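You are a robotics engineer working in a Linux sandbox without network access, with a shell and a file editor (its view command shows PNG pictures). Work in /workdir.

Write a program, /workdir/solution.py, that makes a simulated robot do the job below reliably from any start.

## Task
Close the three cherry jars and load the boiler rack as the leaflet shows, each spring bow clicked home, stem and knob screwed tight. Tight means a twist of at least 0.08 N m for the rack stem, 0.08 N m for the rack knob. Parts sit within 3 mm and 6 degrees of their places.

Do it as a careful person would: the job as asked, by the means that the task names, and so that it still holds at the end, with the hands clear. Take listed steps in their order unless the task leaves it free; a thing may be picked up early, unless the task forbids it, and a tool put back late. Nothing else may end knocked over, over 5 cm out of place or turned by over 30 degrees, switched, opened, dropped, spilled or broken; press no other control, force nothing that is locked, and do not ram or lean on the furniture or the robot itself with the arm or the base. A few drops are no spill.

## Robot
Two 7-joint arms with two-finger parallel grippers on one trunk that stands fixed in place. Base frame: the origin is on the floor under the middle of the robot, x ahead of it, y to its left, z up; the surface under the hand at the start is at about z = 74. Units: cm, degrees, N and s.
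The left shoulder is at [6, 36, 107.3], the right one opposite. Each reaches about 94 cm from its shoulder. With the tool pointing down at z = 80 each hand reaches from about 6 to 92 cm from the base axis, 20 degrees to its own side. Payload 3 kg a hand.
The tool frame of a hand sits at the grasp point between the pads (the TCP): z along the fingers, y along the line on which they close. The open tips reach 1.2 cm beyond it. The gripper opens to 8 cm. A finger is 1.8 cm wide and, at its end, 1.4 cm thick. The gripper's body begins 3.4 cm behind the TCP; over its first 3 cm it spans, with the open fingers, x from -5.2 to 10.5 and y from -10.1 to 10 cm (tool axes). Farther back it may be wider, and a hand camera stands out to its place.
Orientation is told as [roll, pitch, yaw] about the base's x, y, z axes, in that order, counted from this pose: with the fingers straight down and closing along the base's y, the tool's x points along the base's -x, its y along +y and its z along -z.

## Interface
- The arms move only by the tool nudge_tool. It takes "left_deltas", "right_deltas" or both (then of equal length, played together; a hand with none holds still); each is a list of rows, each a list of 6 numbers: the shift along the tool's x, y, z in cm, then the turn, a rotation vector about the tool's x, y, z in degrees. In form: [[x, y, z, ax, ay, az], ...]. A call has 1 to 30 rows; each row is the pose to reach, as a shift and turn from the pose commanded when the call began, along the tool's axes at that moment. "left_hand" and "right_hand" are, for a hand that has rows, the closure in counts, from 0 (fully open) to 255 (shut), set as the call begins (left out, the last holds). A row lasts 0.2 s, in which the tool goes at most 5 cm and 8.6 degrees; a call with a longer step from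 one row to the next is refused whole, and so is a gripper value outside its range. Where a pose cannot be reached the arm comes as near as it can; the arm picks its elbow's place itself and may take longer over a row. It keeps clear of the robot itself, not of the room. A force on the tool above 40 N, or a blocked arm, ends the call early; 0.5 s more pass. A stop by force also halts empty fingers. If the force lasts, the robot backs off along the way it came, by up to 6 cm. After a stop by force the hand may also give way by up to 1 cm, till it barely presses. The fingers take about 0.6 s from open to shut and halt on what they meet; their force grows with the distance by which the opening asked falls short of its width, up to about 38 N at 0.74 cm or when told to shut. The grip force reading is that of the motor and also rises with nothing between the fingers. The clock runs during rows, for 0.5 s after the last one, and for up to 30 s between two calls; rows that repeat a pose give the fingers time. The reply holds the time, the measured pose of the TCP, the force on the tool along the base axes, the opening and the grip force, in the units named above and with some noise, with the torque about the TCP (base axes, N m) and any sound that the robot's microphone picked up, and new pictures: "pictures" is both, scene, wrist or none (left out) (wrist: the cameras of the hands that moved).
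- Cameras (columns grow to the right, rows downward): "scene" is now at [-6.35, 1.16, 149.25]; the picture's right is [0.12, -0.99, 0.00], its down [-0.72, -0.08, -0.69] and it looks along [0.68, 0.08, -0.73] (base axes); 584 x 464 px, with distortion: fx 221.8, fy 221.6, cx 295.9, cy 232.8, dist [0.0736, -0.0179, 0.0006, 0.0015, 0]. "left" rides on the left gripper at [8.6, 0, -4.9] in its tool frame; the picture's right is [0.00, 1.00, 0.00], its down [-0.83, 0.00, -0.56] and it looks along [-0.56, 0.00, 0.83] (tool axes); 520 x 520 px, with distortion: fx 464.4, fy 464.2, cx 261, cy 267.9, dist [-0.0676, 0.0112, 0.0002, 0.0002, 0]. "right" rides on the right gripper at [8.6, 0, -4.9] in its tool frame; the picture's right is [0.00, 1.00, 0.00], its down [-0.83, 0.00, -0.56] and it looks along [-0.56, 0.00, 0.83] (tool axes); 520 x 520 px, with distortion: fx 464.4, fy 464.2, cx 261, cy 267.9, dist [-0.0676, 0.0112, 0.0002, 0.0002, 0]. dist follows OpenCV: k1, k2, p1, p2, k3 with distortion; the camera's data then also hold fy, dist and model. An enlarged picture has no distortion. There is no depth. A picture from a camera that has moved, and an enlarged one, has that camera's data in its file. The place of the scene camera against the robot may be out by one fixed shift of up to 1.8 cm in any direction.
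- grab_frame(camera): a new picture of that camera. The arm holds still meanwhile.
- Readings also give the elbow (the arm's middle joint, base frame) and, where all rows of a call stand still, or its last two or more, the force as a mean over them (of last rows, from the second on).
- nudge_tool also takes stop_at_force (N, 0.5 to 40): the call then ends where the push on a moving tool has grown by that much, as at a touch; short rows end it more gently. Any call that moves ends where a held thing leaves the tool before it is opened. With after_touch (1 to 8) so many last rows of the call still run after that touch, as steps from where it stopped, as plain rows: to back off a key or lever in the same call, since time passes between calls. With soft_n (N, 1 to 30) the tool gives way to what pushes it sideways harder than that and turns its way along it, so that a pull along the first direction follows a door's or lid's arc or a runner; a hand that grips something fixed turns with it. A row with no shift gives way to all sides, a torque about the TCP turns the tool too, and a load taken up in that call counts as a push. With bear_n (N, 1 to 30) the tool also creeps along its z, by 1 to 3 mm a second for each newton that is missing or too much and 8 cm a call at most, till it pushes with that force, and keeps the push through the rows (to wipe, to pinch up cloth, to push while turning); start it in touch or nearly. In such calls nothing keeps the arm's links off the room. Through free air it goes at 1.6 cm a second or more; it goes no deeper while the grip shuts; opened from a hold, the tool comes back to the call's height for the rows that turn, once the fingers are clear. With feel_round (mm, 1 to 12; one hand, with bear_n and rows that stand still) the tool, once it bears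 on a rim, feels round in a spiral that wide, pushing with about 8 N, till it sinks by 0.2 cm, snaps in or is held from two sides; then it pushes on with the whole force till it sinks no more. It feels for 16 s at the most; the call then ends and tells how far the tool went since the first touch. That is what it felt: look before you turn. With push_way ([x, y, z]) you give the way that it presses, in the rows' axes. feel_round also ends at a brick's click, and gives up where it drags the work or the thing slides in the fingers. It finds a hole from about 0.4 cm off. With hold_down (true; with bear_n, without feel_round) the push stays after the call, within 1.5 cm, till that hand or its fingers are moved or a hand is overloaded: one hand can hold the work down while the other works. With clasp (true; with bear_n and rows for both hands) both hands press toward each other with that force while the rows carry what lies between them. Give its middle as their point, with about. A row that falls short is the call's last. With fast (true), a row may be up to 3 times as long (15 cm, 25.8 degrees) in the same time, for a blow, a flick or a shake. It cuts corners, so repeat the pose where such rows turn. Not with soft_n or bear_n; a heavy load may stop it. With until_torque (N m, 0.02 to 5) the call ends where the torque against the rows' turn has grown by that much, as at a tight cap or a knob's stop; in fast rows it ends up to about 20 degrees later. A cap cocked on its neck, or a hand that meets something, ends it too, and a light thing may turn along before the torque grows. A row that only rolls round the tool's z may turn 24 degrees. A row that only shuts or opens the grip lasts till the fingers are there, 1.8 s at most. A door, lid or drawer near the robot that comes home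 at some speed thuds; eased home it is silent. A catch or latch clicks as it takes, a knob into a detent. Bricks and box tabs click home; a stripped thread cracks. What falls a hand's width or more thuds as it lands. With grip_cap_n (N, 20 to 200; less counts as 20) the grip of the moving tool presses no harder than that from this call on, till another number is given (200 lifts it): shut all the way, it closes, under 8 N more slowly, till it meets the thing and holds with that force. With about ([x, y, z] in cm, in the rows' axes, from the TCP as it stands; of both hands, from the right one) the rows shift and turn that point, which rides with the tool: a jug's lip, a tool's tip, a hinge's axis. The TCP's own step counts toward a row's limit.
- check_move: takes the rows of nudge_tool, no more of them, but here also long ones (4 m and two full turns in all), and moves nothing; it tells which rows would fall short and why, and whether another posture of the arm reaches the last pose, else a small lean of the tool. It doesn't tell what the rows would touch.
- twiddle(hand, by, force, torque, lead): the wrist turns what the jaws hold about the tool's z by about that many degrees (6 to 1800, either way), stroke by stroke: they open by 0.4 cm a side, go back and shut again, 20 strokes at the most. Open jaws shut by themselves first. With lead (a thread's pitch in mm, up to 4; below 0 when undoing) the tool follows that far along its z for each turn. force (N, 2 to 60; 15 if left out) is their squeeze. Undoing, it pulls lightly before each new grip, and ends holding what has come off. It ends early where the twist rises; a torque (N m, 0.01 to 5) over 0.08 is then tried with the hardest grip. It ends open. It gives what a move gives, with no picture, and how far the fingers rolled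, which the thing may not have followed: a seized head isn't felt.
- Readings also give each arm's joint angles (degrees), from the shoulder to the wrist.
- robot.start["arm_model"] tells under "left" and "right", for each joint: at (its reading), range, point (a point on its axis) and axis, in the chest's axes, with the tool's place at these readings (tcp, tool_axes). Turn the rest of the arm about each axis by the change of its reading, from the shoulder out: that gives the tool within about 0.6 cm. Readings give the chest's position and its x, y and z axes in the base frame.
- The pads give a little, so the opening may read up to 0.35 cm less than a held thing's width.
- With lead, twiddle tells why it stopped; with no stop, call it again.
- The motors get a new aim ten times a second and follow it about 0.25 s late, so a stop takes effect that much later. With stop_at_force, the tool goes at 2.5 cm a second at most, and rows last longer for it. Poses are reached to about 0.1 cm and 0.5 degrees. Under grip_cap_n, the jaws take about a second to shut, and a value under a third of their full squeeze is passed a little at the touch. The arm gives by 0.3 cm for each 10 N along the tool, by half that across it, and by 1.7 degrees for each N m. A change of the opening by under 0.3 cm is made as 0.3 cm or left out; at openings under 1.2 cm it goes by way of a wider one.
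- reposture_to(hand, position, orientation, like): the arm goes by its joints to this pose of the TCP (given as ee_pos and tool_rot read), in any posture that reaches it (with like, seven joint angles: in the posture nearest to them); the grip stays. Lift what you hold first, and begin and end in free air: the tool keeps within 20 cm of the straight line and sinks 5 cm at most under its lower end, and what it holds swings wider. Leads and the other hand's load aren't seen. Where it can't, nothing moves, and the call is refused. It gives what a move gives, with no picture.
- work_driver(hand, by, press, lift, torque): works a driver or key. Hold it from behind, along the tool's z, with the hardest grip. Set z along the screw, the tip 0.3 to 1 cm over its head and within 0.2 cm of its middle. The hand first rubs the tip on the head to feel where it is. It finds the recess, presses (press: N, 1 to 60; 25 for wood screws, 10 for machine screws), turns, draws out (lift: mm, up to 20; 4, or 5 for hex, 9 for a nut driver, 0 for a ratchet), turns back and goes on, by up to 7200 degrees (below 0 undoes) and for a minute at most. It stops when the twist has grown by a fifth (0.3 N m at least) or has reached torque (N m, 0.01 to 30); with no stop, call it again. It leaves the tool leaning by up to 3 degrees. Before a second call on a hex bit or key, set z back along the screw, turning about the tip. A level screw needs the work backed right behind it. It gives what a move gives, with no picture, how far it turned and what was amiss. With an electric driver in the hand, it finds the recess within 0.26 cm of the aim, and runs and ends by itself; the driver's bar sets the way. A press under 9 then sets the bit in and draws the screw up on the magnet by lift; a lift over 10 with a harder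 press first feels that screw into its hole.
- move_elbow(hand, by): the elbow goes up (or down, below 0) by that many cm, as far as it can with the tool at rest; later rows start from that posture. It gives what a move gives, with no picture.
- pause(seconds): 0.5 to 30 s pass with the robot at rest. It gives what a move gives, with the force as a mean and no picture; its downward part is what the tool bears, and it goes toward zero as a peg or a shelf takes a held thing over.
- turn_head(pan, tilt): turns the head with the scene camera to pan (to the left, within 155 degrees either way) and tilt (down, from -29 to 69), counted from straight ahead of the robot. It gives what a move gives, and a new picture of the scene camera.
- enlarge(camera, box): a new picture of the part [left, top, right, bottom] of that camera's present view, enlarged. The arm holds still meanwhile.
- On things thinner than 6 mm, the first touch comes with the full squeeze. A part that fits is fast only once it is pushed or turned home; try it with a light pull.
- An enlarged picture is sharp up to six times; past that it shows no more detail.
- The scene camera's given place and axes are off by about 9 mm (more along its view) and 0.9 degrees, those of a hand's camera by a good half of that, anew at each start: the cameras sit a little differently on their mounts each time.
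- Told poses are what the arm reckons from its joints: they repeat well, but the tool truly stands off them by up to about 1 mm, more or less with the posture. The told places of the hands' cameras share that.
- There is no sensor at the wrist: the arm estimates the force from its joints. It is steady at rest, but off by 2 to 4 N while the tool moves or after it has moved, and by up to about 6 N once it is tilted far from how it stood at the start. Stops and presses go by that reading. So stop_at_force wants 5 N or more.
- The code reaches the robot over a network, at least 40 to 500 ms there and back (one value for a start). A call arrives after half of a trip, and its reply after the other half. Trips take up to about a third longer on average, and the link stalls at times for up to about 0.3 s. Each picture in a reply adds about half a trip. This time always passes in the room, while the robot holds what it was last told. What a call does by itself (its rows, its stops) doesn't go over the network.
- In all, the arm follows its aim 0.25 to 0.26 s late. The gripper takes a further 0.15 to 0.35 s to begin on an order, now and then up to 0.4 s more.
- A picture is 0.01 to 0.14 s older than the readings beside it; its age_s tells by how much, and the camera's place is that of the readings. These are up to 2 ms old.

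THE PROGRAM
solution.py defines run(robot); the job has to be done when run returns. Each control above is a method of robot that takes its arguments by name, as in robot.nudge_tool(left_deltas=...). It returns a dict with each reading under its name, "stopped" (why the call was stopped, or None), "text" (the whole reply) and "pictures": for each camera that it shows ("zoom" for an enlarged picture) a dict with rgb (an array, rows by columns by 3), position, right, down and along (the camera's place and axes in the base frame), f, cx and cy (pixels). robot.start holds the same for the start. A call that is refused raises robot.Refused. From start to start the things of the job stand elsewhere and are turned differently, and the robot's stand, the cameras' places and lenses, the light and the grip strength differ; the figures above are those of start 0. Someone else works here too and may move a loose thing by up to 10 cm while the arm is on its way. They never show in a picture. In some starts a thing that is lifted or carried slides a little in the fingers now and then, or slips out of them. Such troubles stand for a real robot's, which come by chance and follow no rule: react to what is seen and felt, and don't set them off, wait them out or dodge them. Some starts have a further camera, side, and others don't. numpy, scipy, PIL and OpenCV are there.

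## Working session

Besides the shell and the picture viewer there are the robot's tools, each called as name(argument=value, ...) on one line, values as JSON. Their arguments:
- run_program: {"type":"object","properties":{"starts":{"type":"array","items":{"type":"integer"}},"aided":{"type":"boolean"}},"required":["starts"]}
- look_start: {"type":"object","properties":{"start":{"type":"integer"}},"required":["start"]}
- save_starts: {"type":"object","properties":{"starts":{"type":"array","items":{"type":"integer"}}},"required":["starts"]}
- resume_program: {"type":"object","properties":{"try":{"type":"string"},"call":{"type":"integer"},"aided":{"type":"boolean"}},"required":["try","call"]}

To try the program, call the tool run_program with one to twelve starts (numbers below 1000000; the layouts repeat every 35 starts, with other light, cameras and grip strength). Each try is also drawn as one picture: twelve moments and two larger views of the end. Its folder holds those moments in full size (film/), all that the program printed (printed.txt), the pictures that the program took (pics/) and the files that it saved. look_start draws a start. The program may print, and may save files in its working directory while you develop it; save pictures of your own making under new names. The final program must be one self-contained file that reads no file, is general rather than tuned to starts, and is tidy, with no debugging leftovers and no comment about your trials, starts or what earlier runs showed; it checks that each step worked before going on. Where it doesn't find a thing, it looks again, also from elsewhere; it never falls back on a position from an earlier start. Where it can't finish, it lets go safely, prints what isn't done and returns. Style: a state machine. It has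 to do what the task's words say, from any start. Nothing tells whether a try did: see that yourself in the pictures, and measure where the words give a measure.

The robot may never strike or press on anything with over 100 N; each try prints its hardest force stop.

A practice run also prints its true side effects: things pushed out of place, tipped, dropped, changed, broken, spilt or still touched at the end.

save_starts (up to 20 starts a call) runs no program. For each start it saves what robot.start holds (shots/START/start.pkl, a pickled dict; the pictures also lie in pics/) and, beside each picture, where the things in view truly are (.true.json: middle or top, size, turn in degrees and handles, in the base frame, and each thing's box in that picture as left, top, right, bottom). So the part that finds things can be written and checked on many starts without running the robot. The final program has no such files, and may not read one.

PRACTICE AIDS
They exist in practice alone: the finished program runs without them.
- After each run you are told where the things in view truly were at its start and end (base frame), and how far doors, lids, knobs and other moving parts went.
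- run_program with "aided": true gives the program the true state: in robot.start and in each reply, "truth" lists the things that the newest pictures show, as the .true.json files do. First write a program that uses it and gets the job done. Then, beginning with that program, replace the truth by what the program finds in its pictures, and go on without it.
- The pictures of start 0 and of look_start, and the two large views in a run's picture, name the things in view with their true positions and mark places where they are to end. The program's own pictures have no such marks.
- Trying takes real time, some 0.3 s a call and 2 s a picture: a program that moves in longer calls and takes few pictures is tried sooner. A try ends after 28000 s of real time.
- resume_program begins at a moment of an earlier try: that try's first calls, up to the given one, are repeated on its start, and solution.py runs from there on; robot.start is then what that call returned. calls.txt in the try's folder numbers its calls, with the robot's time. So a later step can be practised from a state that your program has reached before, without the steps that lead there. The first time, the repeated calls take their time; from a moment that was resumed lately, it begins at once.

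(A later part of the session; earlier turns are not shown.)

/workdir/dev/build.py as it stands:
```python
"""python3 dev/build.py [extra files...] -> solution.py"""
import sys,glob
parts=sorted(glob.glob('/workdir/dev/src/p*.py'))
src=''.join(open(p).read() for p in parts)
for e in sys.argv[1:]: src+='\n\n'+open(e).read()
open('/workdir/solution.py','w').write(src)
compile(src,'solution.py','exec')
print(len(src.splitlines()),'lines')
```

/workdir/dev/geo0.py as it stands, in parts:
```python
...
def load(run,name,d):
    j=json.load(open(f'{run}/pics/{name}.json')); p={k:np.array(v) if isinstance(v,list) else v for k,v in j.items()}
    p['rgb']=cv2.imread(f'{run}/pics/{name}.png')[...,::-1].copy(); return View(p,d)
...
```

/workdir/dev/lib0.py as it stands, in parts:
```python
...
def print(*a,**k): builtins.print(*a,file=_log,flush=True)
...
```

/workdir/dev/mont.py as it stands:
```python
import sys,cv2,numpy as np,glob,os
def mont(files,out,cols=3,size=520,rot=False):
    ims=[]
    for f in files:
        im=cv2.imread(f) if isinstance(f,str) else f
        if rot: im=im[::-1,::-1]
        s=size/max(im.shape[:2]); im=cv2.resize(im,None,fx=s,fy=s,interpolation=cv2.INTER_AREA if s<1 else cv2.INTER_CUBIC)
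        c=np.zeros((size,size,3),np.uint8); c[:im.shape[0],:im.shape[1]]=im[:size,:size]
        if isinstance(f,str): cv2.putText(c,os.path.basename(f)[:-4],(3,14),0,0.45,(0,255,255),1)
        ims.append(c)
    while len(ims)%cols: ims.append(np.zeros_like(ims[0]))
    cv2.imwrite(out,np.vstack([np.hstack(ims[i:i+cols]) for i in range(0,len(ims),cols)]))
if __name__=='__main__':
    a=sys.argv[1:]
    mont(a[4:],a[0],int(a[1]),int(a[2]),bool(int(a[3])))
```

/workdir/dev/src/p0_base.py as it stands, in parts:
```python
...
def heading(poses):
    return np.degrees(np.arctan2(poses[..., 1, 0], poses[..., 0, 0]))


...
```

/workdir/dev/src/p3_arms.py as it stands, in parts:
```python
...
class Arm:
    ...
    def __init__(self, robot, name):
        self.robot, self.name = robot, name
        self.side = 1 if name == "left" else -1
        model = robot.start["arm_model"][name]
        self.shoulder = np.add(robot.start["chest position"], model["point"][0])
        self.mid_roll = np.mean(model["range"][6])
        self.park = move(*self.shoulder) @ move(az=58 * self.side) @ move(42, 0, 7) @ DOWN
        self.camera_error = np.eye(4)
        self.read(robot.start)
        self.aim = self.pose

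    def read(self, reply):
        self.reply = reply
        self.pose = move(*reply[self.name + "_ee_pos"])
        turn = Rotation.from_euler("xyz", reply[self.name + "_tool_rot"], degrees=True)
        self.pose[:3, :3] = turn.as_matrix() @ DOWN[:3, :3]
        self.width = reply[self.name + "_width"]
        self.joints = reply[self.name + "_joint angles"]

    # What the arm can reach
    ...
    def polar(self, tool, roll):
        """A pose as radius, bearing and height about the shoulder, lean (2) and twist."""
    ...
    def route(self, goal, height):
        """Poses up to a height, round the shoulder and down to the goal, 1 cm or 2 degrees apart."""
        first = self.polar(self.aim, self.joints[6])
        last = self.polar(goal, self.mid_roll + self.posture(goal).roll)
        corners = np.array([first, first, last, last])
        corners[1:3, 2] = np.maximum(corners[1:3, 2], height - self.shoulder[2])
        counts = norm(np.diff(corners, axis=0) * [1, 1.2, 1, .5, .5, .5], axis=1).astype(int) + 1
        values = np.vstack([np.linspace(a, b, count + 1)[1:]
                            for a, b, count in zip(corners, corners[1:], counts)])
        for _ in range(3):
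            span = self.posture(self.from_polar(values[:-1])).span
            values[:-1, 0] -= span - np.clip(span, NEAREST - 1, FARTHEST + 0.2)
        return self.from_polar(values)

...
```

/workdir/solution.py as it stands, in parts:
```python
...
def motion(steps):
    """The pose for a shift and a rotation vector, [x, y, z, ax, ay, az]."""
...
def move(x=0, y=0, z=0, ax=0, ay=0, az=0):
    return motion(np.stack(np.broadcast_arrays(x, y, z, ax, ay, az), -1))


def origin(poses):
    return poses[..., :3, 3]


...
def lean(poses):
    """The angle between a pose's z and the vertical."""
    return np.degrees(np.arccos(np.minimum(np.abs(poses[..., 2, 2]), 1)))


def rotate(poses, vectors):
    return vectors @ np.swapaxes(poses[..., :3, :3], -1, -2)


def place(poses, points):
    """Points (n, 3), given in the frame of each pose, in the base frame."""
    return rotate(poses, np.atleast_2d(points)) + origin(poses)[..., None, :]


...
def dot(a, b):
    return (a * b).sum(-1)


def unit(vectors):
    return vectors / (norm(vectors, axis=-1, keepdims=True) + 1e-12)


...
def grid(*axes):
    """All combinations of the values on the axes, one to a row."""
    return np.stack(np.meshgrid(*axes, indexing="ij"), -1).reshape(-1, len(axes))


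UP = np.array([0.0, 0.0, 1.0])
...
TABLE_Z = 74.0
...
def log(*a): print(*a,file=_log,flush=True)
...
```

```bash
cd /workdir; python3 - <<'E'
import re
p='dev/src/p3_arms.py'; s=open(p).read()
s=s.replace('self.mid_roll = np.mean(model["range"][6])','self.mid_roll = self.side * np.mean(model["range"][6])')
s=s.replace('''        self.joints = reply[self.name + "_joint angles"]
''','''        self.roll = self.side * reply[self.name + "_joint angles"][6]
''')
s=s.replace('self.polar(self.aim, self.joints[6])','self.polar(self.aim, self.roll)')
open(p,'w').write(s)
E
cat > dev/src/p1_shapes.py <<'E'


# ------------------------------------------------------------------------------------------------
# Solid models
# ------------------------------------------------------------------------------------------------

def along(start, end, spacing):
    """Points spread over a line, and its direction at each."""
    count = int(norm(np.subtract(end, start)) / spacing) + 1
    points = np.linspace(start, end, 2 * count + 1)[1::2]
    return points, np.tile(unit(np.subtract(end, start)), (count, 1))


def around(radius, z, spacing):
    """Points spread over a circle about z, and its direction at each."""
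    angles = np.linspace(0, 2 * np.pi, int(2 * np.pi * radius / spacing) + 4, endpoint=False)
    cos, sin = np.cos(angles), np.sin(angles)
    return (np.column_stack([radius * cos, radius * sin, z + 0 * cos]),
            np.column_stack([-sin, cos, 0 * cos]))


class Solid:
    """A body made from a flat, closed outline."""

    def __init__(self, outline, pose):
        self.outline, self.pose = np.array(outline, float), pose
        self.sides = list(zip(self.outline, np.roll(self.outline, -1, axis=0)))
        self.corner = self.outline.min(0) - 0.1
        self.cell = max(0.02, np.ptp(self.outline, axis=0).max() / 600)
        corners = np.round((self.outline - self.corner) / self.cell).astype(np.int32)
        raster = cv2.fillPoly(np.zeros(corners.max(0)[::-1] + 6, np.uint8), [corners], 1)
        self.raster = cv2.erode(raster, np.ones((5, 5))) > 0

    def encloses(self, u, v):
        rows, columns = self.raster.shape
        return self.raster[((v - self.corner[1]) / self.cell + 0.5).clip(0, rows - 1).astype(int),
                           ((u - self.corner[0]) / self.cell + 0.5).clip(0, columns - 1).astype(int)]


class Turned(Solid):
    """An outline of (radius, z) turned about z."""

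    def __init__(self, outline, pose=np.eye(4)):
        super().__init__(outline, pose)

    def contains(self, points):
        return self.encloses(np.hypot(points[..., 0], points[..., 1]) + 0.05, points[..., 2])

    def edges(self, eye, spacing):
        lines = [around(radius, z, spacing) for radius, z in self.outline if radius]
        for (r0, z0), (r1, z1) in self.sides:
            if r0 and r1 and z0 != z1:
                cosine = (r0 + (r1 - r0) * (eye[2] - z0) / (z1 - z0)) / (norm(eye[:2]) + 1e-9)
                for side in (-1, 1) if abs(cosine) < 1 else ():
                    angle = np.arctan2(eye[1], eye[0]) + side * np.arccos(cosine)
                    out = np.array([np.cos(angle), np.sin(angle), 0])
                    lines.append(along(r0 * out + z0 * UP, r1 * out + z1 * UP, spacing))
        return lines

    def skin(self, spacing):
        rims = [along(a, b, spacing)[0] for a, b in self.sides if a[0] or b[0]] + [self.outline]
        return np.vstack([around(radius, z, spacing)[0] for radius, z in np.vstack(rims)])


class Drawn(Solid):
    """An outline of (x, y) drawn out between two levels of z."""

    def __init__(self, outline, levels, pose=np.eye(4)):
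        super().__init__(outline, pose)
        self.levels = levels

    def contains(self, points):
        between = (points[..., 2] > self.levels[0] + 0.03) & (points[..., 2] < self.levels[1] - 0.03)
        return between & self.encloses(points[..., 0], points[..., 1])

    def edges(self, eye, spacing):
        low, high = self.levels
        return ([along([*a, z], [*b, z], spacing) for a, b in self.sides for z in self.levels]
                + [along([*a, low], [*a, high], spacing) for a in self.outline])

    def skin(self, spacing):
        face = grid(*[np.arange(low, high, spacing) for low, high
                      in zip(self.outline.min(0), self.outline.max(0))])
        rim = np.vstack([along(a, b, spacing)[0] for a, b in self.sides] + [self.outline])
        flat = np.vstack([rim, face[self.encloses(*face.T)]])
        levels = np.linspace(*self.levels, int(np.ptp(self.levels) / spacing) + 2)
        return np.vstack([np.insert(flat, 2, z, axis=1) for z in levels])


def block(x, y, z, pose=np.eye(4)):
    return Drawn([(x[0], y[0]), (x[1], y[0]), (x[1], y[1]), (x[0], y[1])], z, pose)


def rod(radius, low, high, pose=np.eye(4)):
    return Turned([(0, low), (radius, low), (radius, high), (0, high)], pose)


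def strip(half_line, thickness):
    """The outline of a bent strip, from one half of its symmetric centre line."""
    line = np.vstack([np.flip(half_line, 0) * [-1, 1], half_line])
    ways = unit(np.diff(line, axis=0))
    ways = unit(np.vstack([ways[0], ways[:-1] + ways[1:], ways[-1]]))
    offsets = ways[:, ::-1] * [-1, 1] * thickness / 2
    return np.vstack([line + offsets, (line - offsets)[::-1]])


class Shape:
    """A kind of thing: its solids, its colour and where that shows, and its turn of symmetry."""

    def __init__(self, name, solids, tint=None, spots=(), period=0):
        self.name, self.solids, self.tint, self.period = name, solids, tint, period
        self.spots = np.reshape(spots, (-1, 3)).astype(float)
        self.skin = np.vstack([place(solid.pose, solid.skin(0.8)) for solid in solids])
        self.low, self.high = self.skin.min(0), self.skin.max(0)
        self.radius = norm(self.skin[:, :2], axis=1).max()

    def hides(self, points, eye):
        """Which points this shape hides from the eye, all in the shape's frame."""
        ways = unit(eye - points) + 1e-9
        walls = (np.array([self.low, self.high])[:, None] - points) / ways
        enter = walls.min(0).max(1).clip(0.06)
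        leave = np.minimum(walls.max(0).min(1), norm(eye - points, axis=1))
        hidden, crossing = np.zeros(len(points), bool), enter < leave
        depths = enter[:, None] + (leave - enter)[:, None] * np.linspace(0, 1, 36) ** 1.6
        probes = (points[:, None] + depths[..., None] * ways[:, None])[crossing].reshape(-1, 3)
        for solid in self.solids:
            hidden[crossing] |= solid.contains(place(inv(solid.pose), probes)).reshape(-1, 36).any(1)
        return hidden

    def edges(self, eye, spacing):
        """Points on the edges that the eye sees, and their directions, in the shape's frame."""
        points, ways = [], []
        for solid in self.solids:
            for line, way in solid.edges(place(inv(solid.pose), eye)[0], spacing):
                points.append(place(solid.pose, line))
                ways.append(rotate(solid.pose, way))
        points, ways = np.vstack(points), np.vstack(ways)
        seen = ~self.hides(points, eye)
        return points[seen], ways[seen]


def ring_of(radius, z):
    return around(radius, z, radius / 1.4)[0]


# The rack's x points to the thermometer's socket; a collar's x points outward.
COLLARS = move(az=[60, 180, -60]) @ move(5.55, 0, 1.2)
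SOCKET = move(7.3, 0, 1.2)
RACK = Shape("rack", [
    rod(9.2, 0, 1.2), rod(1.1, 1.2, 1.8),
    Turned([(0, 1.8), (0.4, 1.8), (0.4, 3.1), (0.3, 3.2), (0, 3.2)]),
    Turned([(1.05, 0), (1.05, 3.5), (0.81, 3.5), (0.67, 3.3), (0.67, 0)], SOCKET),
    *[Turned([(2.95, 0), (2.95, 1.6), (2.7, 1.6), (2.55, 1.35), (2.55, 0)], collar)
      for collar in COLLARS]],
    "grey", np.vstack([ring_of(8.3, 1.2), ring_of(4, 1.2)]), period=360)
JAR = Shape("jar", [
    Turned([(0, 0), (2.45, 0), (2.65, 6.7), (2.9, 6.7), (2.9, 7.4), (2.1, 7.4), (2.1, 8.2),
            (1.9, 8.2), (1.9, 6.2), (0, 6.2)])],
    "red", np.vstack([ring_of(1.5, 5.5), ring_of(1.5, 3.5)]))
RING = Shape("ring", [
    Turned([(2.2, 0), (2.9, 0), (2.9, 0.2), (2.2, 0.2)]), block((2.7, 3.9), (-0.6, 0.6), (0, 0.2))],
    "orange", np.vstack([ring_of(2.55, 0.2), grid([3.2, 3.6], [-0.3, 0.3], [0.2])]), period=360)
LID = Shape("lid", [
    Turned([(2.9, 0), (2.9, 1.05), (2.75, 1.2), (0, 1.2), (0, 0.9), (2.2, 0.9), (2.2, 0)])],
    "green", np.vstack([ring_of(1.4, 0.6), ring_of(0.7, 0.6)]))
# A bow's origin is the middle of the flat that presses on the lid; its feet point down.
BOW_LINE = np.array([(0.89, 0), (2.0, 1.11), (2.9, 1.0), (3.34, 0.11), (3.25, -1.75),
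                     (3.02, -2.45), (3.39, -2.97)])
BOW = Shape("bow", [Drawn(strip(BOW_LINE, 0.12), (-0.6, 0.6), move(ax=90))],
            "dark", [(side * x, 0, z) for x, z in BOW_LINE[:6] for side in (-1, 1)], period=180)
STEM = Shape("stem", [
    Turned([(0, 0), (0.95, 0), (0.95, 1.6), (0.8, 1.6), (0.8, 12.9), (0.4, 12.9), (0.4, 14.1),
            (0.3, 14.2), (0, 14.2)])],
    "dull", grid([0], [0], np.arange(1, 13)))
KNOB = Shape("knob", [
    Turned([(0, 0), (0.9, 0), (0.9, 1.6), (2, 2.0), (2, 3.4), (1.2, 4.2), (0, 4.2)])],
    "red", ring_of(1.2, 3.2))
THERMOMETER = Shape("thermometer", [
    Turned([(0, 0), (0.6, 0), (0.6, 14.6), (0.75, 14.6), (0.75, 16.1), (0.5, 16.4), (0, 16.4)])],
    "blue", grid([0], [0], [15.2, 15.6, 16]))

# Fixtures, with the places of the parts on them.
RING_STANDS = move(4.45, [-8.5, 0, 8.5], 2.4)
LID_STANDS = move(-4.45, [-8.5, 0, 8.5], 2.4)
TRAY = Shape("tray", [
    block((-7.8, 7.8), (-12.5, 12.5), (0, 1.0)),
    *[Turned([(0, -1.4), (2.45, -1.4), (2.45, 0), (2.1, 0), (2.1, 0.4), (0, 0.4)], stand)
      for stand in (*RING_STANDS, *LID_STANDS)]], period=360)
PEGS = move([-7, 0, 7], 0, 2)
HOLDER = Shape("holder", [
    block((-10, 10), (-3, 3), (0, 2)), rod(0.3, 0, 1.2, PEGS[0]), rod(0.3, 0, 1.2, PEGS[1]),
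    Turned([(1.1, 0), (1.1, 2.5), (0.7, 2.5), (0.7, 0)], PEGS[2])], period=360)
STAND = Shape("bow stand", [block((-7.5, 7.5), (-2.25, 2.25), (0, 3.4))],
              "pale", grid(np.arange(-6, 7, 2), [-1, 1], [3.4]), period=180)
E
cat > dev/src/p2_vision.py <<'E'


# ------------------------------------------------------------------------------------------------
# Seeing
# ------------------------------------------------------------------------------------------------

# Colours as log(red/green), log(green/blue) and log(green), each against the table's wood:
# the middle, then the tolerance.
WOOD = np.array([0.25, 0.42, 4.8])
TINTS = {
    "grey": ((-0.26, -0.44, -0.1), (0.12, 0.2, 0.7)),
    "red": ((0.9, -0.45, -1.0), (0.55, 0.35, 1.3)),
    "orange": ((0.6, 0.08, -0.2), (0.3, 0.25, 0.7)),
    "green": ((-0.17, 0.12, 0.0), (0.09, 0.18, 0.6)),
    "blue": ((-0.7, -1.0, -0.2), (0.35, 0.45, 1.0)),
    "dark": ((-0.05, -0.1, -0.8), (0.2, 0.3, 0.5)),
    "dull": ((-0.15, -0.28, -0.3), (0.12, 0.2, 0.6)),
    "pale": ((0.02, -0.04, 0.4), (0.1, 0.15, 0.25)),
    "white": ((-0.2, -0.3, 0.6), (0.12, 0.22, 0.45)),
}
Sight = namedtuple("Sight", "view points ways spots")
Fit = namedtuple("Fit", "pose support colour")


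def blur(image, sigma):
    return cv2.GaussianBlur(image, (0, 0), sigma)


class View:
    """A picture without distortion. The camera's x is right, y down and z along its view."""

    def __init__(self, rgb, camera, focal, centre):
        self.rgb, self.camera, self.focal, self.centre = rgb, camera, focal, np.array(centre)
        self.size = np.array(rgb.shape[1::-1])
        self.logs = np.log(blur(rgb.astype(np.float32), 1.0) + 10)
        self.maps = {}

    @classmethod
    def of(cls, picture, error=np.eye(4)):
        camera = move(*picture["position"])
        axes = np.column_stack([picture["right"], picture["down"], picture["along"]])
        camera[:3, :3] = Rotation.from_matrix(axes).as_matrix()
        return cls(picture["rgb"], camera @ error, picture["f"], (picture["cx"], picture["cy"]))

    @classmethod
    def from_above(cls, views, low, high, scale=7.0):
        """Views from one place, joined as a camera there that looks straight down would see them."""
        eye = origin(views[0].camera)
        camera, focal = move(*eye, ax=180), scale * (eye[2] - TABLE_Z)
        centre = scale * np.array([eye[0] - low[0], high[1] - eye[1]])
        pixels = grid(*[np.arange(int(span * scale)) for span in np.subtract(high, low)[::-1]])
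        points = place(camera, np.insert((pixels[:, ::-1] - centre) / focal, 2, 1, axis=1))
        rgb, best = np.zeros((*(pixels[-1] + 1), 3), np.uint8), np.zeros(pixels[-1] + 1)
        for view in views:
            spots = view.project(points).reshape(*best.shape, 2)
            margin = view.margin(spots)
            rgb[margin > best] = view.sample(view.rgb, spots)[margin > best]
            best = np.maximum(best, margin)
        rgb[best <= 0] = np.median(rgb[best > 0], axis=0) if best.any() else 0
        return cls(rgb, camera, focal, centre)

    def project(self, points):
        local = (points - origin(self.camera)) @ self.camera[:3, :3]
        return self.centre + self.focal * local[..., :2] / np.maximum(local[..., 2:], 1e-3)

    def at_height(self, pixel, z):
        """The point at height z that a pixel shows."""
        ray = rotate(self.camera, np.append((pixel - self.centre) / self.focal, 1))
        return origin(self.camera) + ray * (z - self.camera[2, 3]) / ray[2]

    def scale(self, point):
        """Pixels to the cm at a point."""
        return self.focal / norm(point - origin(self.camera))

    def margin(self, pixels):
        return np.minimum(pixels, self.size - 1 - pixels).min(-1)

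    def sample(self, image, pixels):
        return cv2.remap(image, pixels.clip(-9, 9999).astype(np.float32), None, cv2.INTER_LINEAR)

    def edges(self):
        """Edge strength with its direction (as a double angle), in units of the picture's grain."""
        if "edges" not in self.maps:
            across, down = (cv2.Sobel(self.logs, -1, *order) / 8 for order in ((1, 0), (0, 1)))
            field = np.dstack([dot(across, across) - dot(down, down), 2 * dot(across, down)])
            self.maps["edges"] = field / (6 * np.median(norm(field, axis=2)) + 2e-4)
        return self.maps["edges"]

    def soft_edges(self, sigma):
        """The same with all clear edges counted alike, and spread over `sigma` pixels."""
        if sigma not in self.maps:
            field = self.edges() / (1 + norm(self.edges(), axis=2, keepdims=True))
            self.maps[sigma] = blur(field, sigma) * np.float32(np.hypot(1, sigma / 2))
        return self.maps[sigma]

    def tint(self, name):
        """How well each pixel matches a colour, from 0 to 1."""
        if name not in self.maps:
            red, green, blue = np.moveaxis(self.logs, 2, 0)
            colour = np.dstack([red - green, green - blue, green])
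            wood = colour[::4, ::4][(np.abs(colour[::4, ::4] - WOOD) < (0.17, 0.22, 0.8)).all(2)]
            middle, tolerance = TINTS[name]
            off = (colour - (np.median(wood, axis=0) if len(wood) > 200 else WOOD) - middle)
            self.maps[name] = (1 / (1 + dot(off / tolerance, off / tolerance) ** 3)).astype("f4")
        return self.maps[name]


def sight(view, shape, pose, screens=()):
    """What a view should show of a shape at a pose, behind other (shape, pose) pairs."""
    eye = origin(view.camera)
    middle = place(pose, (shape.low + shape.high) / 2)[0]
    spacing = min(7 / view.scale(middle), shape.radius / 6)
    points, ways = shape.edges(place(inv(pose), eye)[0], spacing)
    points, ways = place(pose, np.vstack([points, shape.spots])), rotate(pose, ways)
    seen = view.margin(view.project(points)) > 4
    for other, at in screens:
        seen[seen] = ~other.hides(place(inv(at), points[seen]), place(inv(at), eye)[0])
    edge = np.arange(len(points)) < len(ways)
    return Sight(view, points[seen & edge], ways[seen[edge]], points[seen & ~edge])


def trace(seen, shifts, every=1):
    """The pixels of a sight's edges, and their normals, once they have moved by each shift."""
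    points, ways = seen.points[::every], seen.ways[::every]
    pixels = seen.view.project(place(shifts, points))
    ways = unit(seen.view.project(place(shifts, points + 0.01 * ways)) - pixels)
    return pixels, ways[..., ::-1] * [-1, 1]


def response(field, normals):
    x, y = normals[..., 0], normals[..., 1]
    return field[..., 0] * (x * x - y * y) + field[..., 1] * 2 * x * y


def colour_match(seen, tint, shifts):
    if not len(seen.spots):
        return np.zeros(len(shifts))
    return seen.view.sample(seen.view.tint(tint), seen.view.project(place(shifts, seen.spots))).mean(1)


def slopes(seen, shift_of, values):
    """Edge pixels and normals at some values, and how fast each value moves them across."""
    trials = values + 0.01 * np.eye(len(values) + 1, len(values), -1)
    pixels, normals = trace(seen, shift_of(trials, seen.view))
    return pixels[0], normals[0], dot(pixels[1:] - pixels[0], normals[0]).T / 0.01


def search(seen, tint, shift_of, spans):
    """The values, within their spans, that best lay a sight on its picture, and their score."""
    rates = np.sqrt((slopes(seen, shift_of, 0 * spans)[2] ** 2).mean(0)) * 1.4 + 1e-6
    sigma = next(s for s in (1.5, 3, 6, 12, 24, 48, 96)
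                 if s == 96 or np.prod(2 * np.round(spans * rates / (1.3 * s)) + 1) < 4000)
    counts = np.round(spans * rates / (1.3 * sigma))
    cells = grid(*[np.arange(-n, n + 1) for n in counts]) * 1.3 * sigma / rates
    while True:
        shifts = shift_of(cells, seen.view)
        pixels, normals = trace(seen, shifts, 1 + len(seen.points) * len(cells) // 300000)
        scores = response(seen.view.sample(seen.view.soft_edges(sigma), pixels), normals).mean(1)
        scores += 0.3 * colour_match(seen, tint, shifts)
        if sigma == 1.5:
            return cells[scores.argmax()], scores.max()
        sigma /= 2
        near = grid(*[[-1, 0, 1] if span > sigma else [0] for span in spans * rates])
        best = cells[np.argsort(-scores)[:max(4, 400 // len(near))]]
        cells = (best[:, None] + near * 1.3 * sigma / rates).reshape(-1, len(spans))
        cells = np.unique(cells.clip(-spans, spans).round(4), axis=0)


def nearest_edges(view, pixels, normals, reach):
    """How far along each normal the nearest clear edge lies, and how clear it is."""
    offsets = np.arange(-2 * reach, 2 * reach + 0.1, 0.5)
    samples = view.sample(view.edges(), pixels[:, None] + offsets[:, None] * normals[:, None])
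    profile = np.sqrt(response(samples, normals[:, None]).clip(0))
    before, middle, after = profile[:, :-2], profile[:, 1:-1], profile[:, 2:]
    clear = (middle > before) * (middle >= after) * middle ** 2 / (1 + middle ** 2)
    pick = np.arange(len(pixels)), (clear / (1 + (offsets[1:-1] / reach) ** 2)).argmax(1)
    curve = np.minimum(before[pick] - 2 * middle[pick] + after[pick], -1e-6)
    return offsets[1:-1][pick[1]] + ((before - after)[pick] / curve).clip(-1, 1) / 4, clear[pick]


def adjust(sights, shift_of, spans, values):
    """Refine values by robust least squares; also returns the share of edges that are there."""
    for reach in (3, 3, 2, 2, 1.5, 1.5, 1.5):
        rows, gaps, clear = [], [], []
        for seen in sights:
            pixels, normals, slope = slopes(seen, shift_of, values)
            gap, strength = nearest_edges(seen.view, pixels, normals, reach)
            rows, gaps, clear = rows + [slope], gaps + [gap], clear + [strength]
        rows, gaps, clear = np.vstack(rows), np.hstack(gaps), np.hstack(clear)
        weights = clear / (1 + (2 * gaps / reach) ** 2) * min(1, 60 / len(gaps))
        prior = 4 / (spans + 1e-4) ** 2
        values = values + np.linalg.solve(rows.T * weights @ rows + np.diag(prior),
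                                          rows.T @ (weights * gaps) - prior * values)
    return values, np.mean(clear / (1 + (gaps / 1.5) ** 4))


def fit(view, shape, guess, spans, screens=(), pivot=None):
    """The pose, near a guess, at which a shape matches a view.

    `spans` says how far it may be shifted along and turned about the pivot's axes, which are
    the base's, at the shape's origin, unless given.
    """
    spans = np.array(spans, float)
    pivot = move(*origin(guess)) if pivot is None else pivot
    spans[5] = min(spans[5], shape.period / 2) if lean(guess) < 1 else spans[5]
    sectors = int(np.ceil(spans[5] / 20)) or 1
    spans[5] /= sectors

    def shift_of(values, _=None):
        return pivot @ motion(values) @ inv(pivot)

    found = []
    for turn in (2 * np.arange(sectors) + 1 - sectors) * spans[5]:
        start = shift_of([0, 0, 0, 0, 0, turn]) @ guess
        seen = sight(view, shape, start, screens)
        if len(seen.points) > 15:
            values, score = search(seen, shape.tint, shift_of, spans)
            found.append((score, values + [0, 0, 0, 0, 0, turn]))
    if not found:
        return Fit(guess, 0.0, 0.0)
    values = max(found, key=lambda entry: entry[0])[1]
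    start, values[5] = shift_of([0, 0, 0, 0, 0, values[5]]) @ guess, 0
    seen = sight(view, shape, shift_of(values) @ start, screens)
    if len(seen.points) <= 15:
        return Fit(guess, 0.0, 0.0)
    back = inv(shift_of(values))
    values, support = adjust([seen], lambda trial, _: shift_of(trial) @ back, spans, values)
    colour = colour_match(seen, shape.tint, shift_of(values)[None] @ back)[0]
    return Fit(shift_of(values) @ start, support, colour)


def patches(view, shape, pose, count):
    """Poses like the given one, shifted to where the view shows the most of the shape's colour."""
    spots = place(pose, shape.spots)
    middle = spots.mean(0)
    size = max(norm(spots - middle, axis=1).mean(), 0.4) * view.focal / (view.camera[2, 3] - middle[2])
    heat = blur(view.tint(shape.tint), 0.7 * size)
    peaks = np.argwhere((heat == cv2.dilate(heat, np.ones((int(size) | 1,) * 2))) & (heat > 0.03))
    peaks = peaks[np.argsort(-heat[tuple(peaks.T)])][:count]
    return [move(*(view.at_height(peak[::-1], middle[2]) - middle)) @ pose for peak in peaks]
E
cat > dev/lab.py <<'E'
import glob,pickle,sys,time,json,os
sys.path.insert(0,'/workdir/dev')
for _p in sorted(glob.glob('/workdir/dev/src/p*.py')): exec(compile(open(_p).read(),_p,'exec'))
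from mont import mont
np.set_printoptions(precision=2,suppress=True,linewidth=170)
NAMES={'boiler rack':RACK,'cherry jar':JAR,'rubber ring':RING,'glass lid':LID,'spring bow':BOW,'rack stem':STEM,'rack knob':KNOB,'boiler thermometer':THERMOMETER}
def true_pose(t):
    s=NAMES[t['name']]; c=np.array(t['centre'],float); y=t['yaw']
    if s is RACK: return move(c[0],c[1],74,az=y+30)
    if s is RING: return move(*c,az=y)@move(-.5,0,-.1)
    if s is BOW: return move(*c,az=y)@move(ax=t['tilt'])@move(0,0,.93)
    return move(*c,az=y)@move(0,0,-t['size'][2]/2)
def draw(view,items,im=None,k=1):
    if im is None: im=cv2.resize(view.rgb[...,::-1],None,fx=k,fy=k,interpolation=cv2.INTER_CUBIC).copy()
    for it in items:
        s=sight(view,it[0],it[1],it[2] if len(it)>2 else ())
        for u in (view.project(s.points)+.5)*k-.5: cv2.circle(im,tuple(int(x) for x in np.round(u*16)),12,(0,255,0),-1,cv2.LINE_AA,4)
    return im
def loadpic(f):
    j=json.load(open(f[:-4]+'.json')); j={k:(np.array(v) if isinstance(v,list) else v) for k,v in j.items()}; j['rgb']=cv2.imread(f)[...,::-1].copy(); return j
E
cat > /tmp/t1.py <<'E'
exec(open('/workdir/dev/lab.py').read())
o=pickle.load(open('runs/021_start0/tiles.pkl','rb'))
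t=time.time(); V=View.from_above([View.of(p) for p in o['tiles']],(20,-75),(135,85)); print(time.time()-t)
rot=lambda im:np.ascontiguousarray(np.rot90(im))
ims=[rot(draw(V,[(NAMES[t['name']],true_pose(t)) for t in o['truth']]))]
for n in TINTS:
    im=rot(cv2.cvtColor((V.tint(n)*255).astype(np.uint8),cv2.COLOR_GRAY2BGR)); cv2.putText(im,n,(10,40),0,1.5,(0,255,255),2); ims.append(im)
cv2.imwrite('/tmp/a.png',ims[0])
sm=[cv2.resize(i,None,fx=.45,fy=.45,interpolation=cv2.INTER_AREA) for i in ims[1:]]
cv2.imwrite('/tmp/m.png',np.vstack([np.hstack(sm[i:i+3]) for i in (0,3,6)]))
E
python3 /tmp/t1.py
```

```text
2.494288206100464
```

View /tmp/a.png

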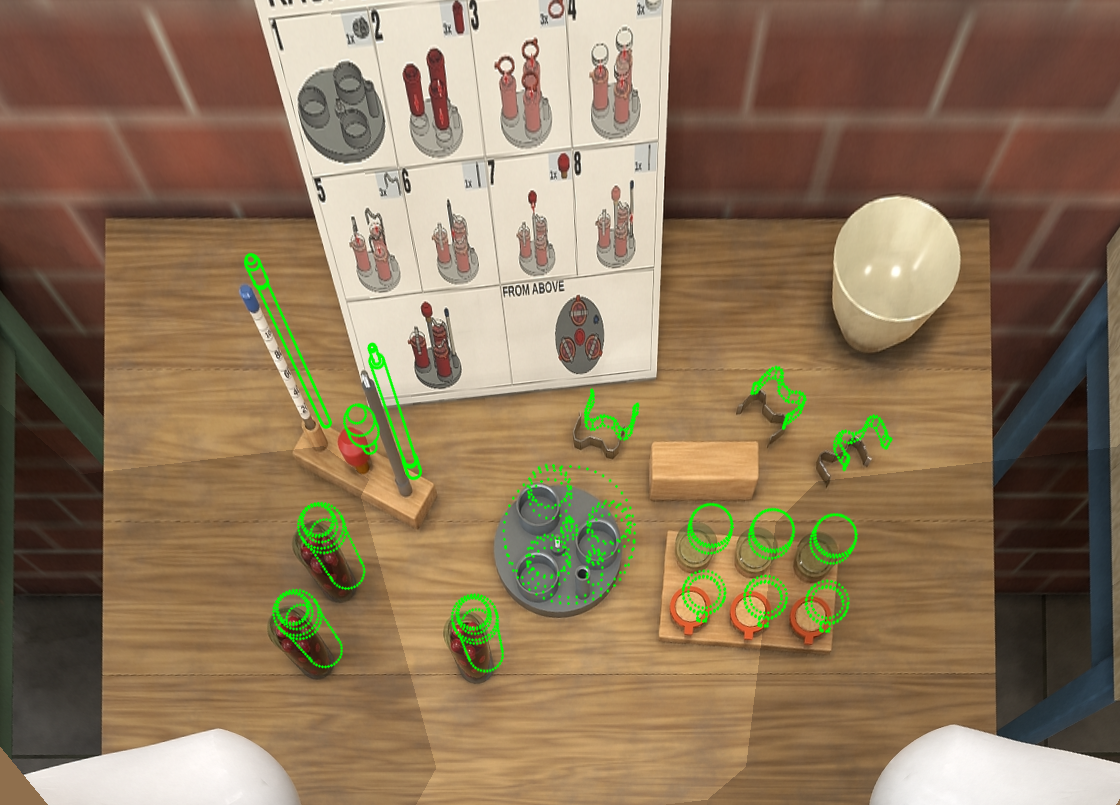

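View /tmp/m.png

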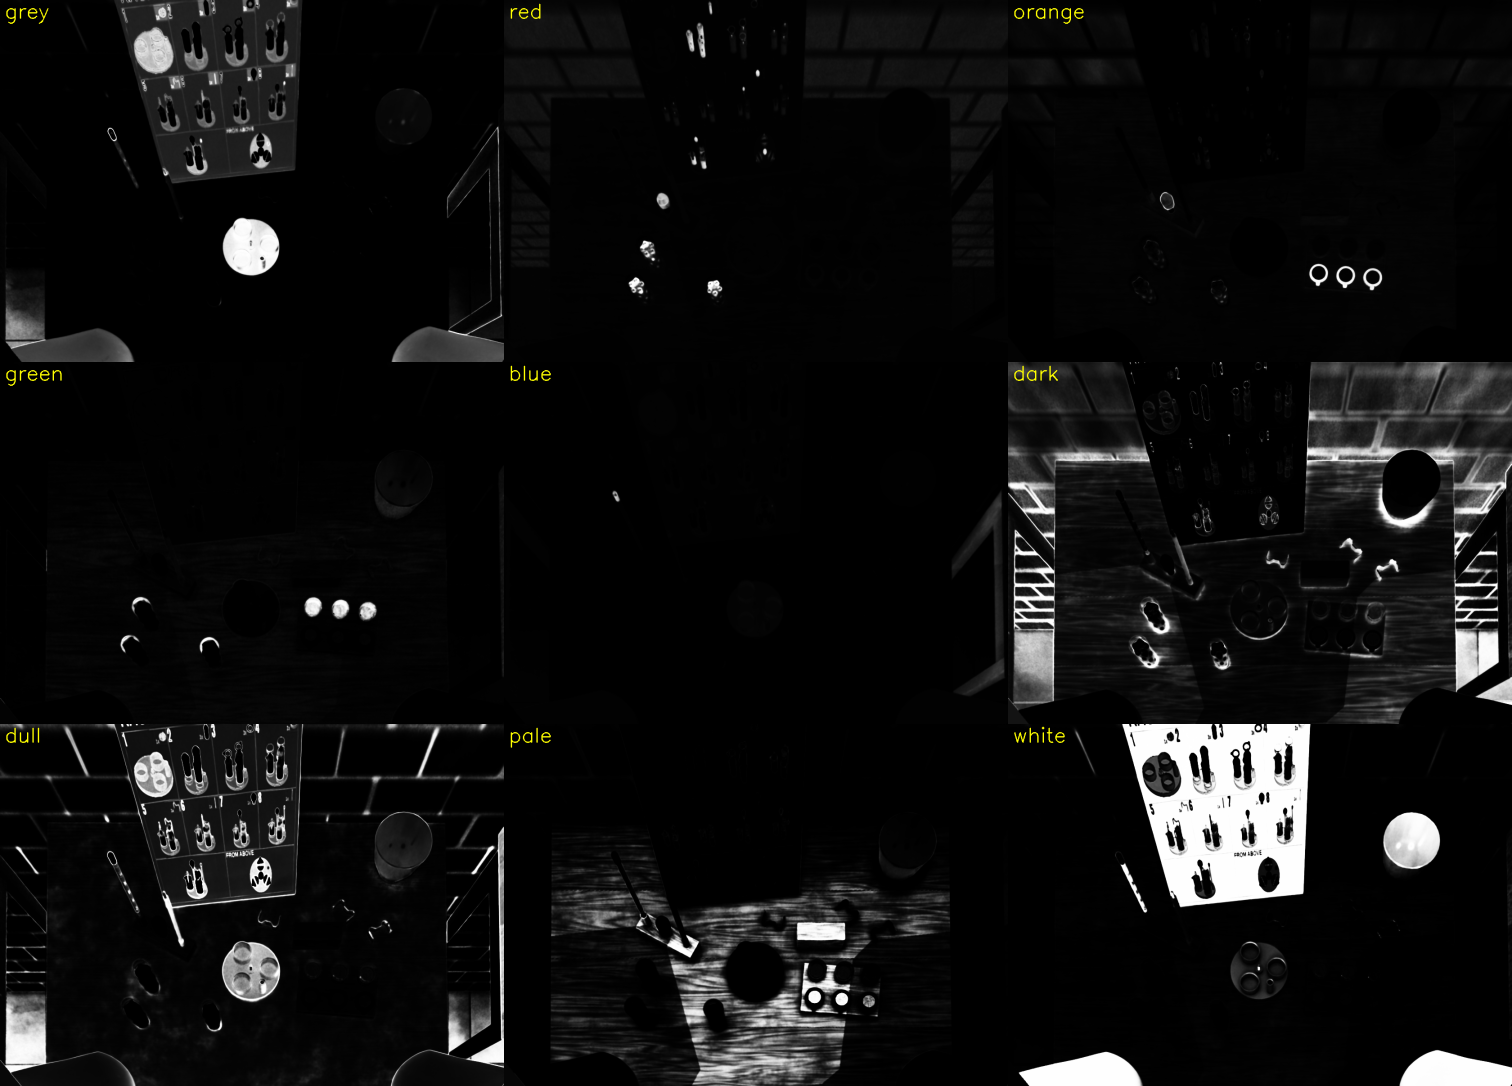

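```bash
cd /workdir; python3 - <<'E'
p='dev/src/p2_vision.py'; s=open(p).read()
a=s.index('class View:'); b=s.index('    def project(self, points):')
s=s[:a]+'''def colours(logs):
    return logs @ np.float32([[1, 0, 0], [-1, 1, 1], [0, -1, 0]])


class View:
    """A picture without distortion, as logarithms of its brightness against the table's wood.

    The camera's x is the picture's right, its y down and its z along the view.
    """

    def __init__(self, logs, camera, focal, centre):
        self.logs, self.camera, self.focal, self.centre = logs, camera, focal, np.array(centre)
        self.size = np.array(logs.shape[1::-1])
        self.maps = {}

    @classmethod
    def of(cls, picture, error=np.eye(4)):
        camera = move(*picture["position"])
        axes = np.column_stack([picture["right"], picture["down"], picture["along"]])
        camera[:3, :3] = Rotation.from_matrix(axes).as_matrix()
        logs = np.log(picture["rgb"].astype(np.float32) + 10) - WOOD
        few = blur(logs, 1.5)[::4, ::4]
        wood = few[(np.abs(colours(few)) < (0.17, 0.22, 0.7)).all(2)]
        if len(wood) > 200:
            logs -= np.median(wood, axis=0)
        return cls(logs, camera @ error, picture["f"], (picture["cx"], picture["cy"]))

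    @classmethod
    def from_above(cls, views, low, high, scale=7.0):
        """Views from one place, joined as a camera there that looks straight down would see them."""
        eye = origin(views[0].camera)
        size = (np.subtract(high, low) * scale).astype(int)
        joined = cls(np.zeros((*size[::-1], 3), np.float32), move(*eye, ax=180),
                     scale * (eye[2] - TABLE_Z), scale * np.array([eye[0] - low[0], high[1] - eye[1]]))
        total = np.full((*size[::-1], 1), 1e-6, np.float32)
        for view in views:
            warp = view.matrix() @ inv(joined.matrix())
            weight = view.margin(np.indices(view.size).T).astype(np.float32) ** 3
            logs, weight = (cv2.warpPerspective(image, warp, size, flags=cv2.WARP_INVERSE_MAP | 1)
                            for image in (view.logs, weight))
            joined.logs += logs * weight[..., None]
            total += weight[..., None]
        joined.logs /= total
        return joined

    def matrix(self):
        """From directions in the base frame to pixels."""
        lens = np.diag([self.focal, self.focal, 1])
        lens[:2, 2] = self.centre
        return lens @ self.camera[:3, :3].T

'''+s[b:]
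s=s.replace('''        ray = rotate(self.camera, np.append((pixel - self.centre) / self.focal, 1))
''','''        ray = inv(self.matrix()) @ [*pixel, 1]
''')
s=s.replace('''            across, down = (cv2.Sobel(self.logs, -1, *order) / 8 for order in ((1, 0), (0, 1)))
''','''            logs = blur(self.logs, 1.0)
            across, down = (cv2.Sobel(logs, -1, *order) / 8 for order in ((1, 0), (0, 1)))
''')
a=s.index('        if name not in self.maps:\n            red, green'); b=s.index('def sight(')
s=s[:a]+'''        if "colours" not in self.maps:
            colour = colours(blur(self.logs, 1.0))
            wood = (np.abs(colour) < (0.08, 0.12, 0.6)).all(2).astype(np.float32)
            light, share = (cv2.blur(image, (161, 161)) for image in (wood * colour[..., 2], wood))
            colour[..., 2] -= light / (share + 0.03)
            self.maps["colours"] = colour
        if name not in self.maps:
            middle, tolerance = np.float32(TINTS[name])
            off = (self.maps["colours"] - middle) / tolerance
            self.maps[name] = 1 / (1 + dot(off, off) ** 3)
        return self.maps[name]


'''+s[b:]
s=s.replace('''# Colours as log(red/green), log(green/blue) and log(green), each against the table's wood:
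# the middle, then the tolerance.
WOOD = np.array([0.25, 0.42, 4.8])
TINTS = {
''','''WOOD = np.log(np.float32([156, 122, 80]))
# Colours as log(red / green), log(green / blue) and log(green), each against the table's wood:
# the middle, then the tolerance.
TINTS = {
    "wood": ((0, 0, 0), (0.08, 0.12, 0.4)),
''')
open(p,'w').write(s)
p='dev/src/p1_shapes.py'; s=open(p).read()
s+='''LEAFLET = Shape("leaflet", [block((0, 0.3), (-20, 20), (0, 28), move(ay=18))],
                "white", place(move(ay=18), grid([0], np.arange(-18, 19, 4), [1, 5, 9])), period=360)
BOWL = Shape("bowl", [Turned([(0, 0), (3.5, 0), (6.5, 3), (8.3, 6.5), (8, 6.5), (6, 3), (0, 0.5)])],
             "white", np.vstack([ring_of(3, 6.5), ring_of(6, 6.5)]))
'''
open(p,'w').write(s)
p='dev/lab.py'; s=open(p).read()
s=s.replace("view.rgb[...,::-1]","(np.exp(view.logs+WOOD)-10).clip(0,255).astype(np.uint8)[...,::-1]")
s+='''
def load_survey(s):
    fs=sorted(glob.glob(f'/workdir/runs/*_start{s}/tiles.pkl')) or [f'/workdir/runs/007_start{s}/survey.pkl']
    return pickle.load(open(fs[-1],'rb'))
def scene_error(views,T):
    """true scene camera error from the truth"""
    items=[(NAMES[t['name']],true_pose(t)) for t in T if t['name'] in ('boiler rack','rubber ring','cherry jar','rack knob','boiler thermometer','glass lid','rack stem')]
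    V=View.from_above(views,(20,-75),(135,85)); cam=views[0].camera
    P=[];U=[]
    for sh,p in items:
        if sh in (LID,STEM): continue
        f=fit(V,sh,p,[4.5,4.5,0,0,0,4]); c=(sh.low+sh.high)/2 if sh is not RACK else [0,0,1.2]
        if f.support>.4: P.append(place(p,c)[0]); U.append(V.project(place(f.pose,c))[0])
    from scipy.optimize import least_squares
    sh_of=lambda x,v=None: cam@inv(motion(x))@inv(cam)
    x=least_squares(lambda x:np.r_[(V.project(place(sh_of(x),np.array(P)))-U).ravel(),x/2],np.zeros(6),loss='soft_l1').x
    for k in range(2):
        S=[sight(v,sh,sh_of(x)@p) for v in views for sh,p in items]; S=[s for s in S if len(s.points)>10]; back=inv(sh_of(x))
        x,sup=adjust(S,lambda t,v:sh_of(t)@back,np.array([6,6,6,4,4,4.]),x)
    return x,sup
'''
open(p,'w').write(s)
E
cat > /tmp/t1.py <<'E'
exec(open('/workdir/dev/lab.py').read())
ims=[]
for s in (0,9,18):
    o=load_survey(s); views=[View.of(p) for p in o['tiles']]
    t=time.time(); x,sup=scene_error(views,o['truth']); print(s,x,sup,time.time()-t)
    views=[View.of(p,motion(x)) for p in o['tiles']]
    V=View.from_above(views,(20,-75),(150,85))
    items=[(NAMES[t['name']],true_pose(t)) for t in o['truth'] if t['name'] in NAMES]
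    for sh,n,sp in ((LEAFLET,1,[12,12,0,0,0,30]),(BOWL,8,[4,4,0,0,0,0]),(STAND,8,[3,3,0,0,0,180])):
        t=time.time(); F=[fit(V,sh,g,sp) for g in patches(V,sh,move(0,0,74),n+2)]; F.sort(key=lambda f:-f.support*f.colour)
        print(sh.name,[(origin(f.pose).round(1),round(heading(f.pose)),round(f.support,2),round(float(f.colour),2)) for f in F[:3]],time.time()-t)
        items.append((sh,F[0].pose))
    ims.append(np.ascontiguousarray(np.rot90(draw(V,items))))
cv2.imwrite('/tmp/a.png',np.hstack(ims[:2])[:800])
E
python3 /tmp/t1.py
```

```text
0 [ 0.8  -0.6  -0.58  0.64  0.55  0.01] 0.6767085628457032 3.5627024173736572
leaflet [(array([97.9, 15.3, 74. ]), 6, np.float64(0.52), 0.83), (array([17.4, 54.5, 74. ]), -12, np.float64(0.22), 0.93), (array([ 17.1, -51.5,  74. ]), 24, np.float64(0.18), 0.91)] 1.8545701503753662
bowl [(array([ 92.4, -42.7,  74. ]), 0, np.float64(0.32), 0.91), (array([137.9,  -2.5,  74. ]), 0, np.float64(0.27), 0.94), (array([83.4,  9.6, 74. ]), 0, np.float64(0.26), 0.94)] 0.626244068145752
bow stand [(array([ 68.7, -17.1,  74. ]), -91, np.float64(0.6), 0.71), (array([ 46.6, -28.5,  74. ]), 85, np.float64(0.45), 0.4), (array([ 47.5, -17.6,  74. ]), 85, np.float64(0.4), 0.36)] 1.2883226871490479
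9 [-0.74 -0.72 -2.    0.03 -0.33  0.39] 0.6187486230242192 2.6758790016174316
leaflet [(array([97.3,  3.3, 74. ]), 4, np.float64(0.48), 0.87), (array([15.2, 41.5, 74. ]), -17, np.float64(0.14), 0.95), (array([103.4, -38.2,  74. ]), 14, np.float64(0.42), 0.27)] 1.141038417816162
bowl [(array([107.9, -42.6,  74. ]), 0, np.float64(0.29), 0.74), (array([117.9,  -5. ,  74. ]), 0, np.float64(0.24), 0.89), (array([97.3,  1.6, 74. ]), 0, np.float64(0.22), 0.96)] 0.49557065963745117
bow stand [(array([ 83.5, -17. ,  74. ]), -89, np.float64(0.63), 0.75), (array([ 65.2, -27.8,  74. ]), -86, np.float64(0.5), 0.46), (array([ 65. , -25.1,  74. ]), -86, np.float64(0.48), 0.41)] 1.415172815322876
18 [ 0.2  -1.15  0.92  0.58 -0.12  0.09] 0.5976267121434671 2.2628965377807617
leaflet [(array([92.3,  1.4, 74. ]), 7, np.float64(0.47), 0.87), (array([103.3, -60.4,  74. ]), 30, np.float64(0.28), 0.42), (array([77.5, 77.8, 74. ]), 0, np.float64(0.4), 0.16)] 0.9018876552581787
bowl [(array([75.3, 80.3, 74. ]), 0, np.float64(0.34), 0.87), (array([105.4,  12.5,  74. ]), 0, np.float64(0.29), 0.82), (array([91.8,  2.6, 74. ]), 0, np.float64(0.25), 0.92)] 0.4262418746948242
bow stand [(array([ 78.6, -27. ,  74. ]), -90, np.float64(0.64), 0.69), (array([ 59.7, -39.8,  74. ]), 88, np.float64(0.53), 0.4), (array([ 59.7, -37. ,  74. ]), 89, np.float64(0.51), 0.37)] 1.281254529953003
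```

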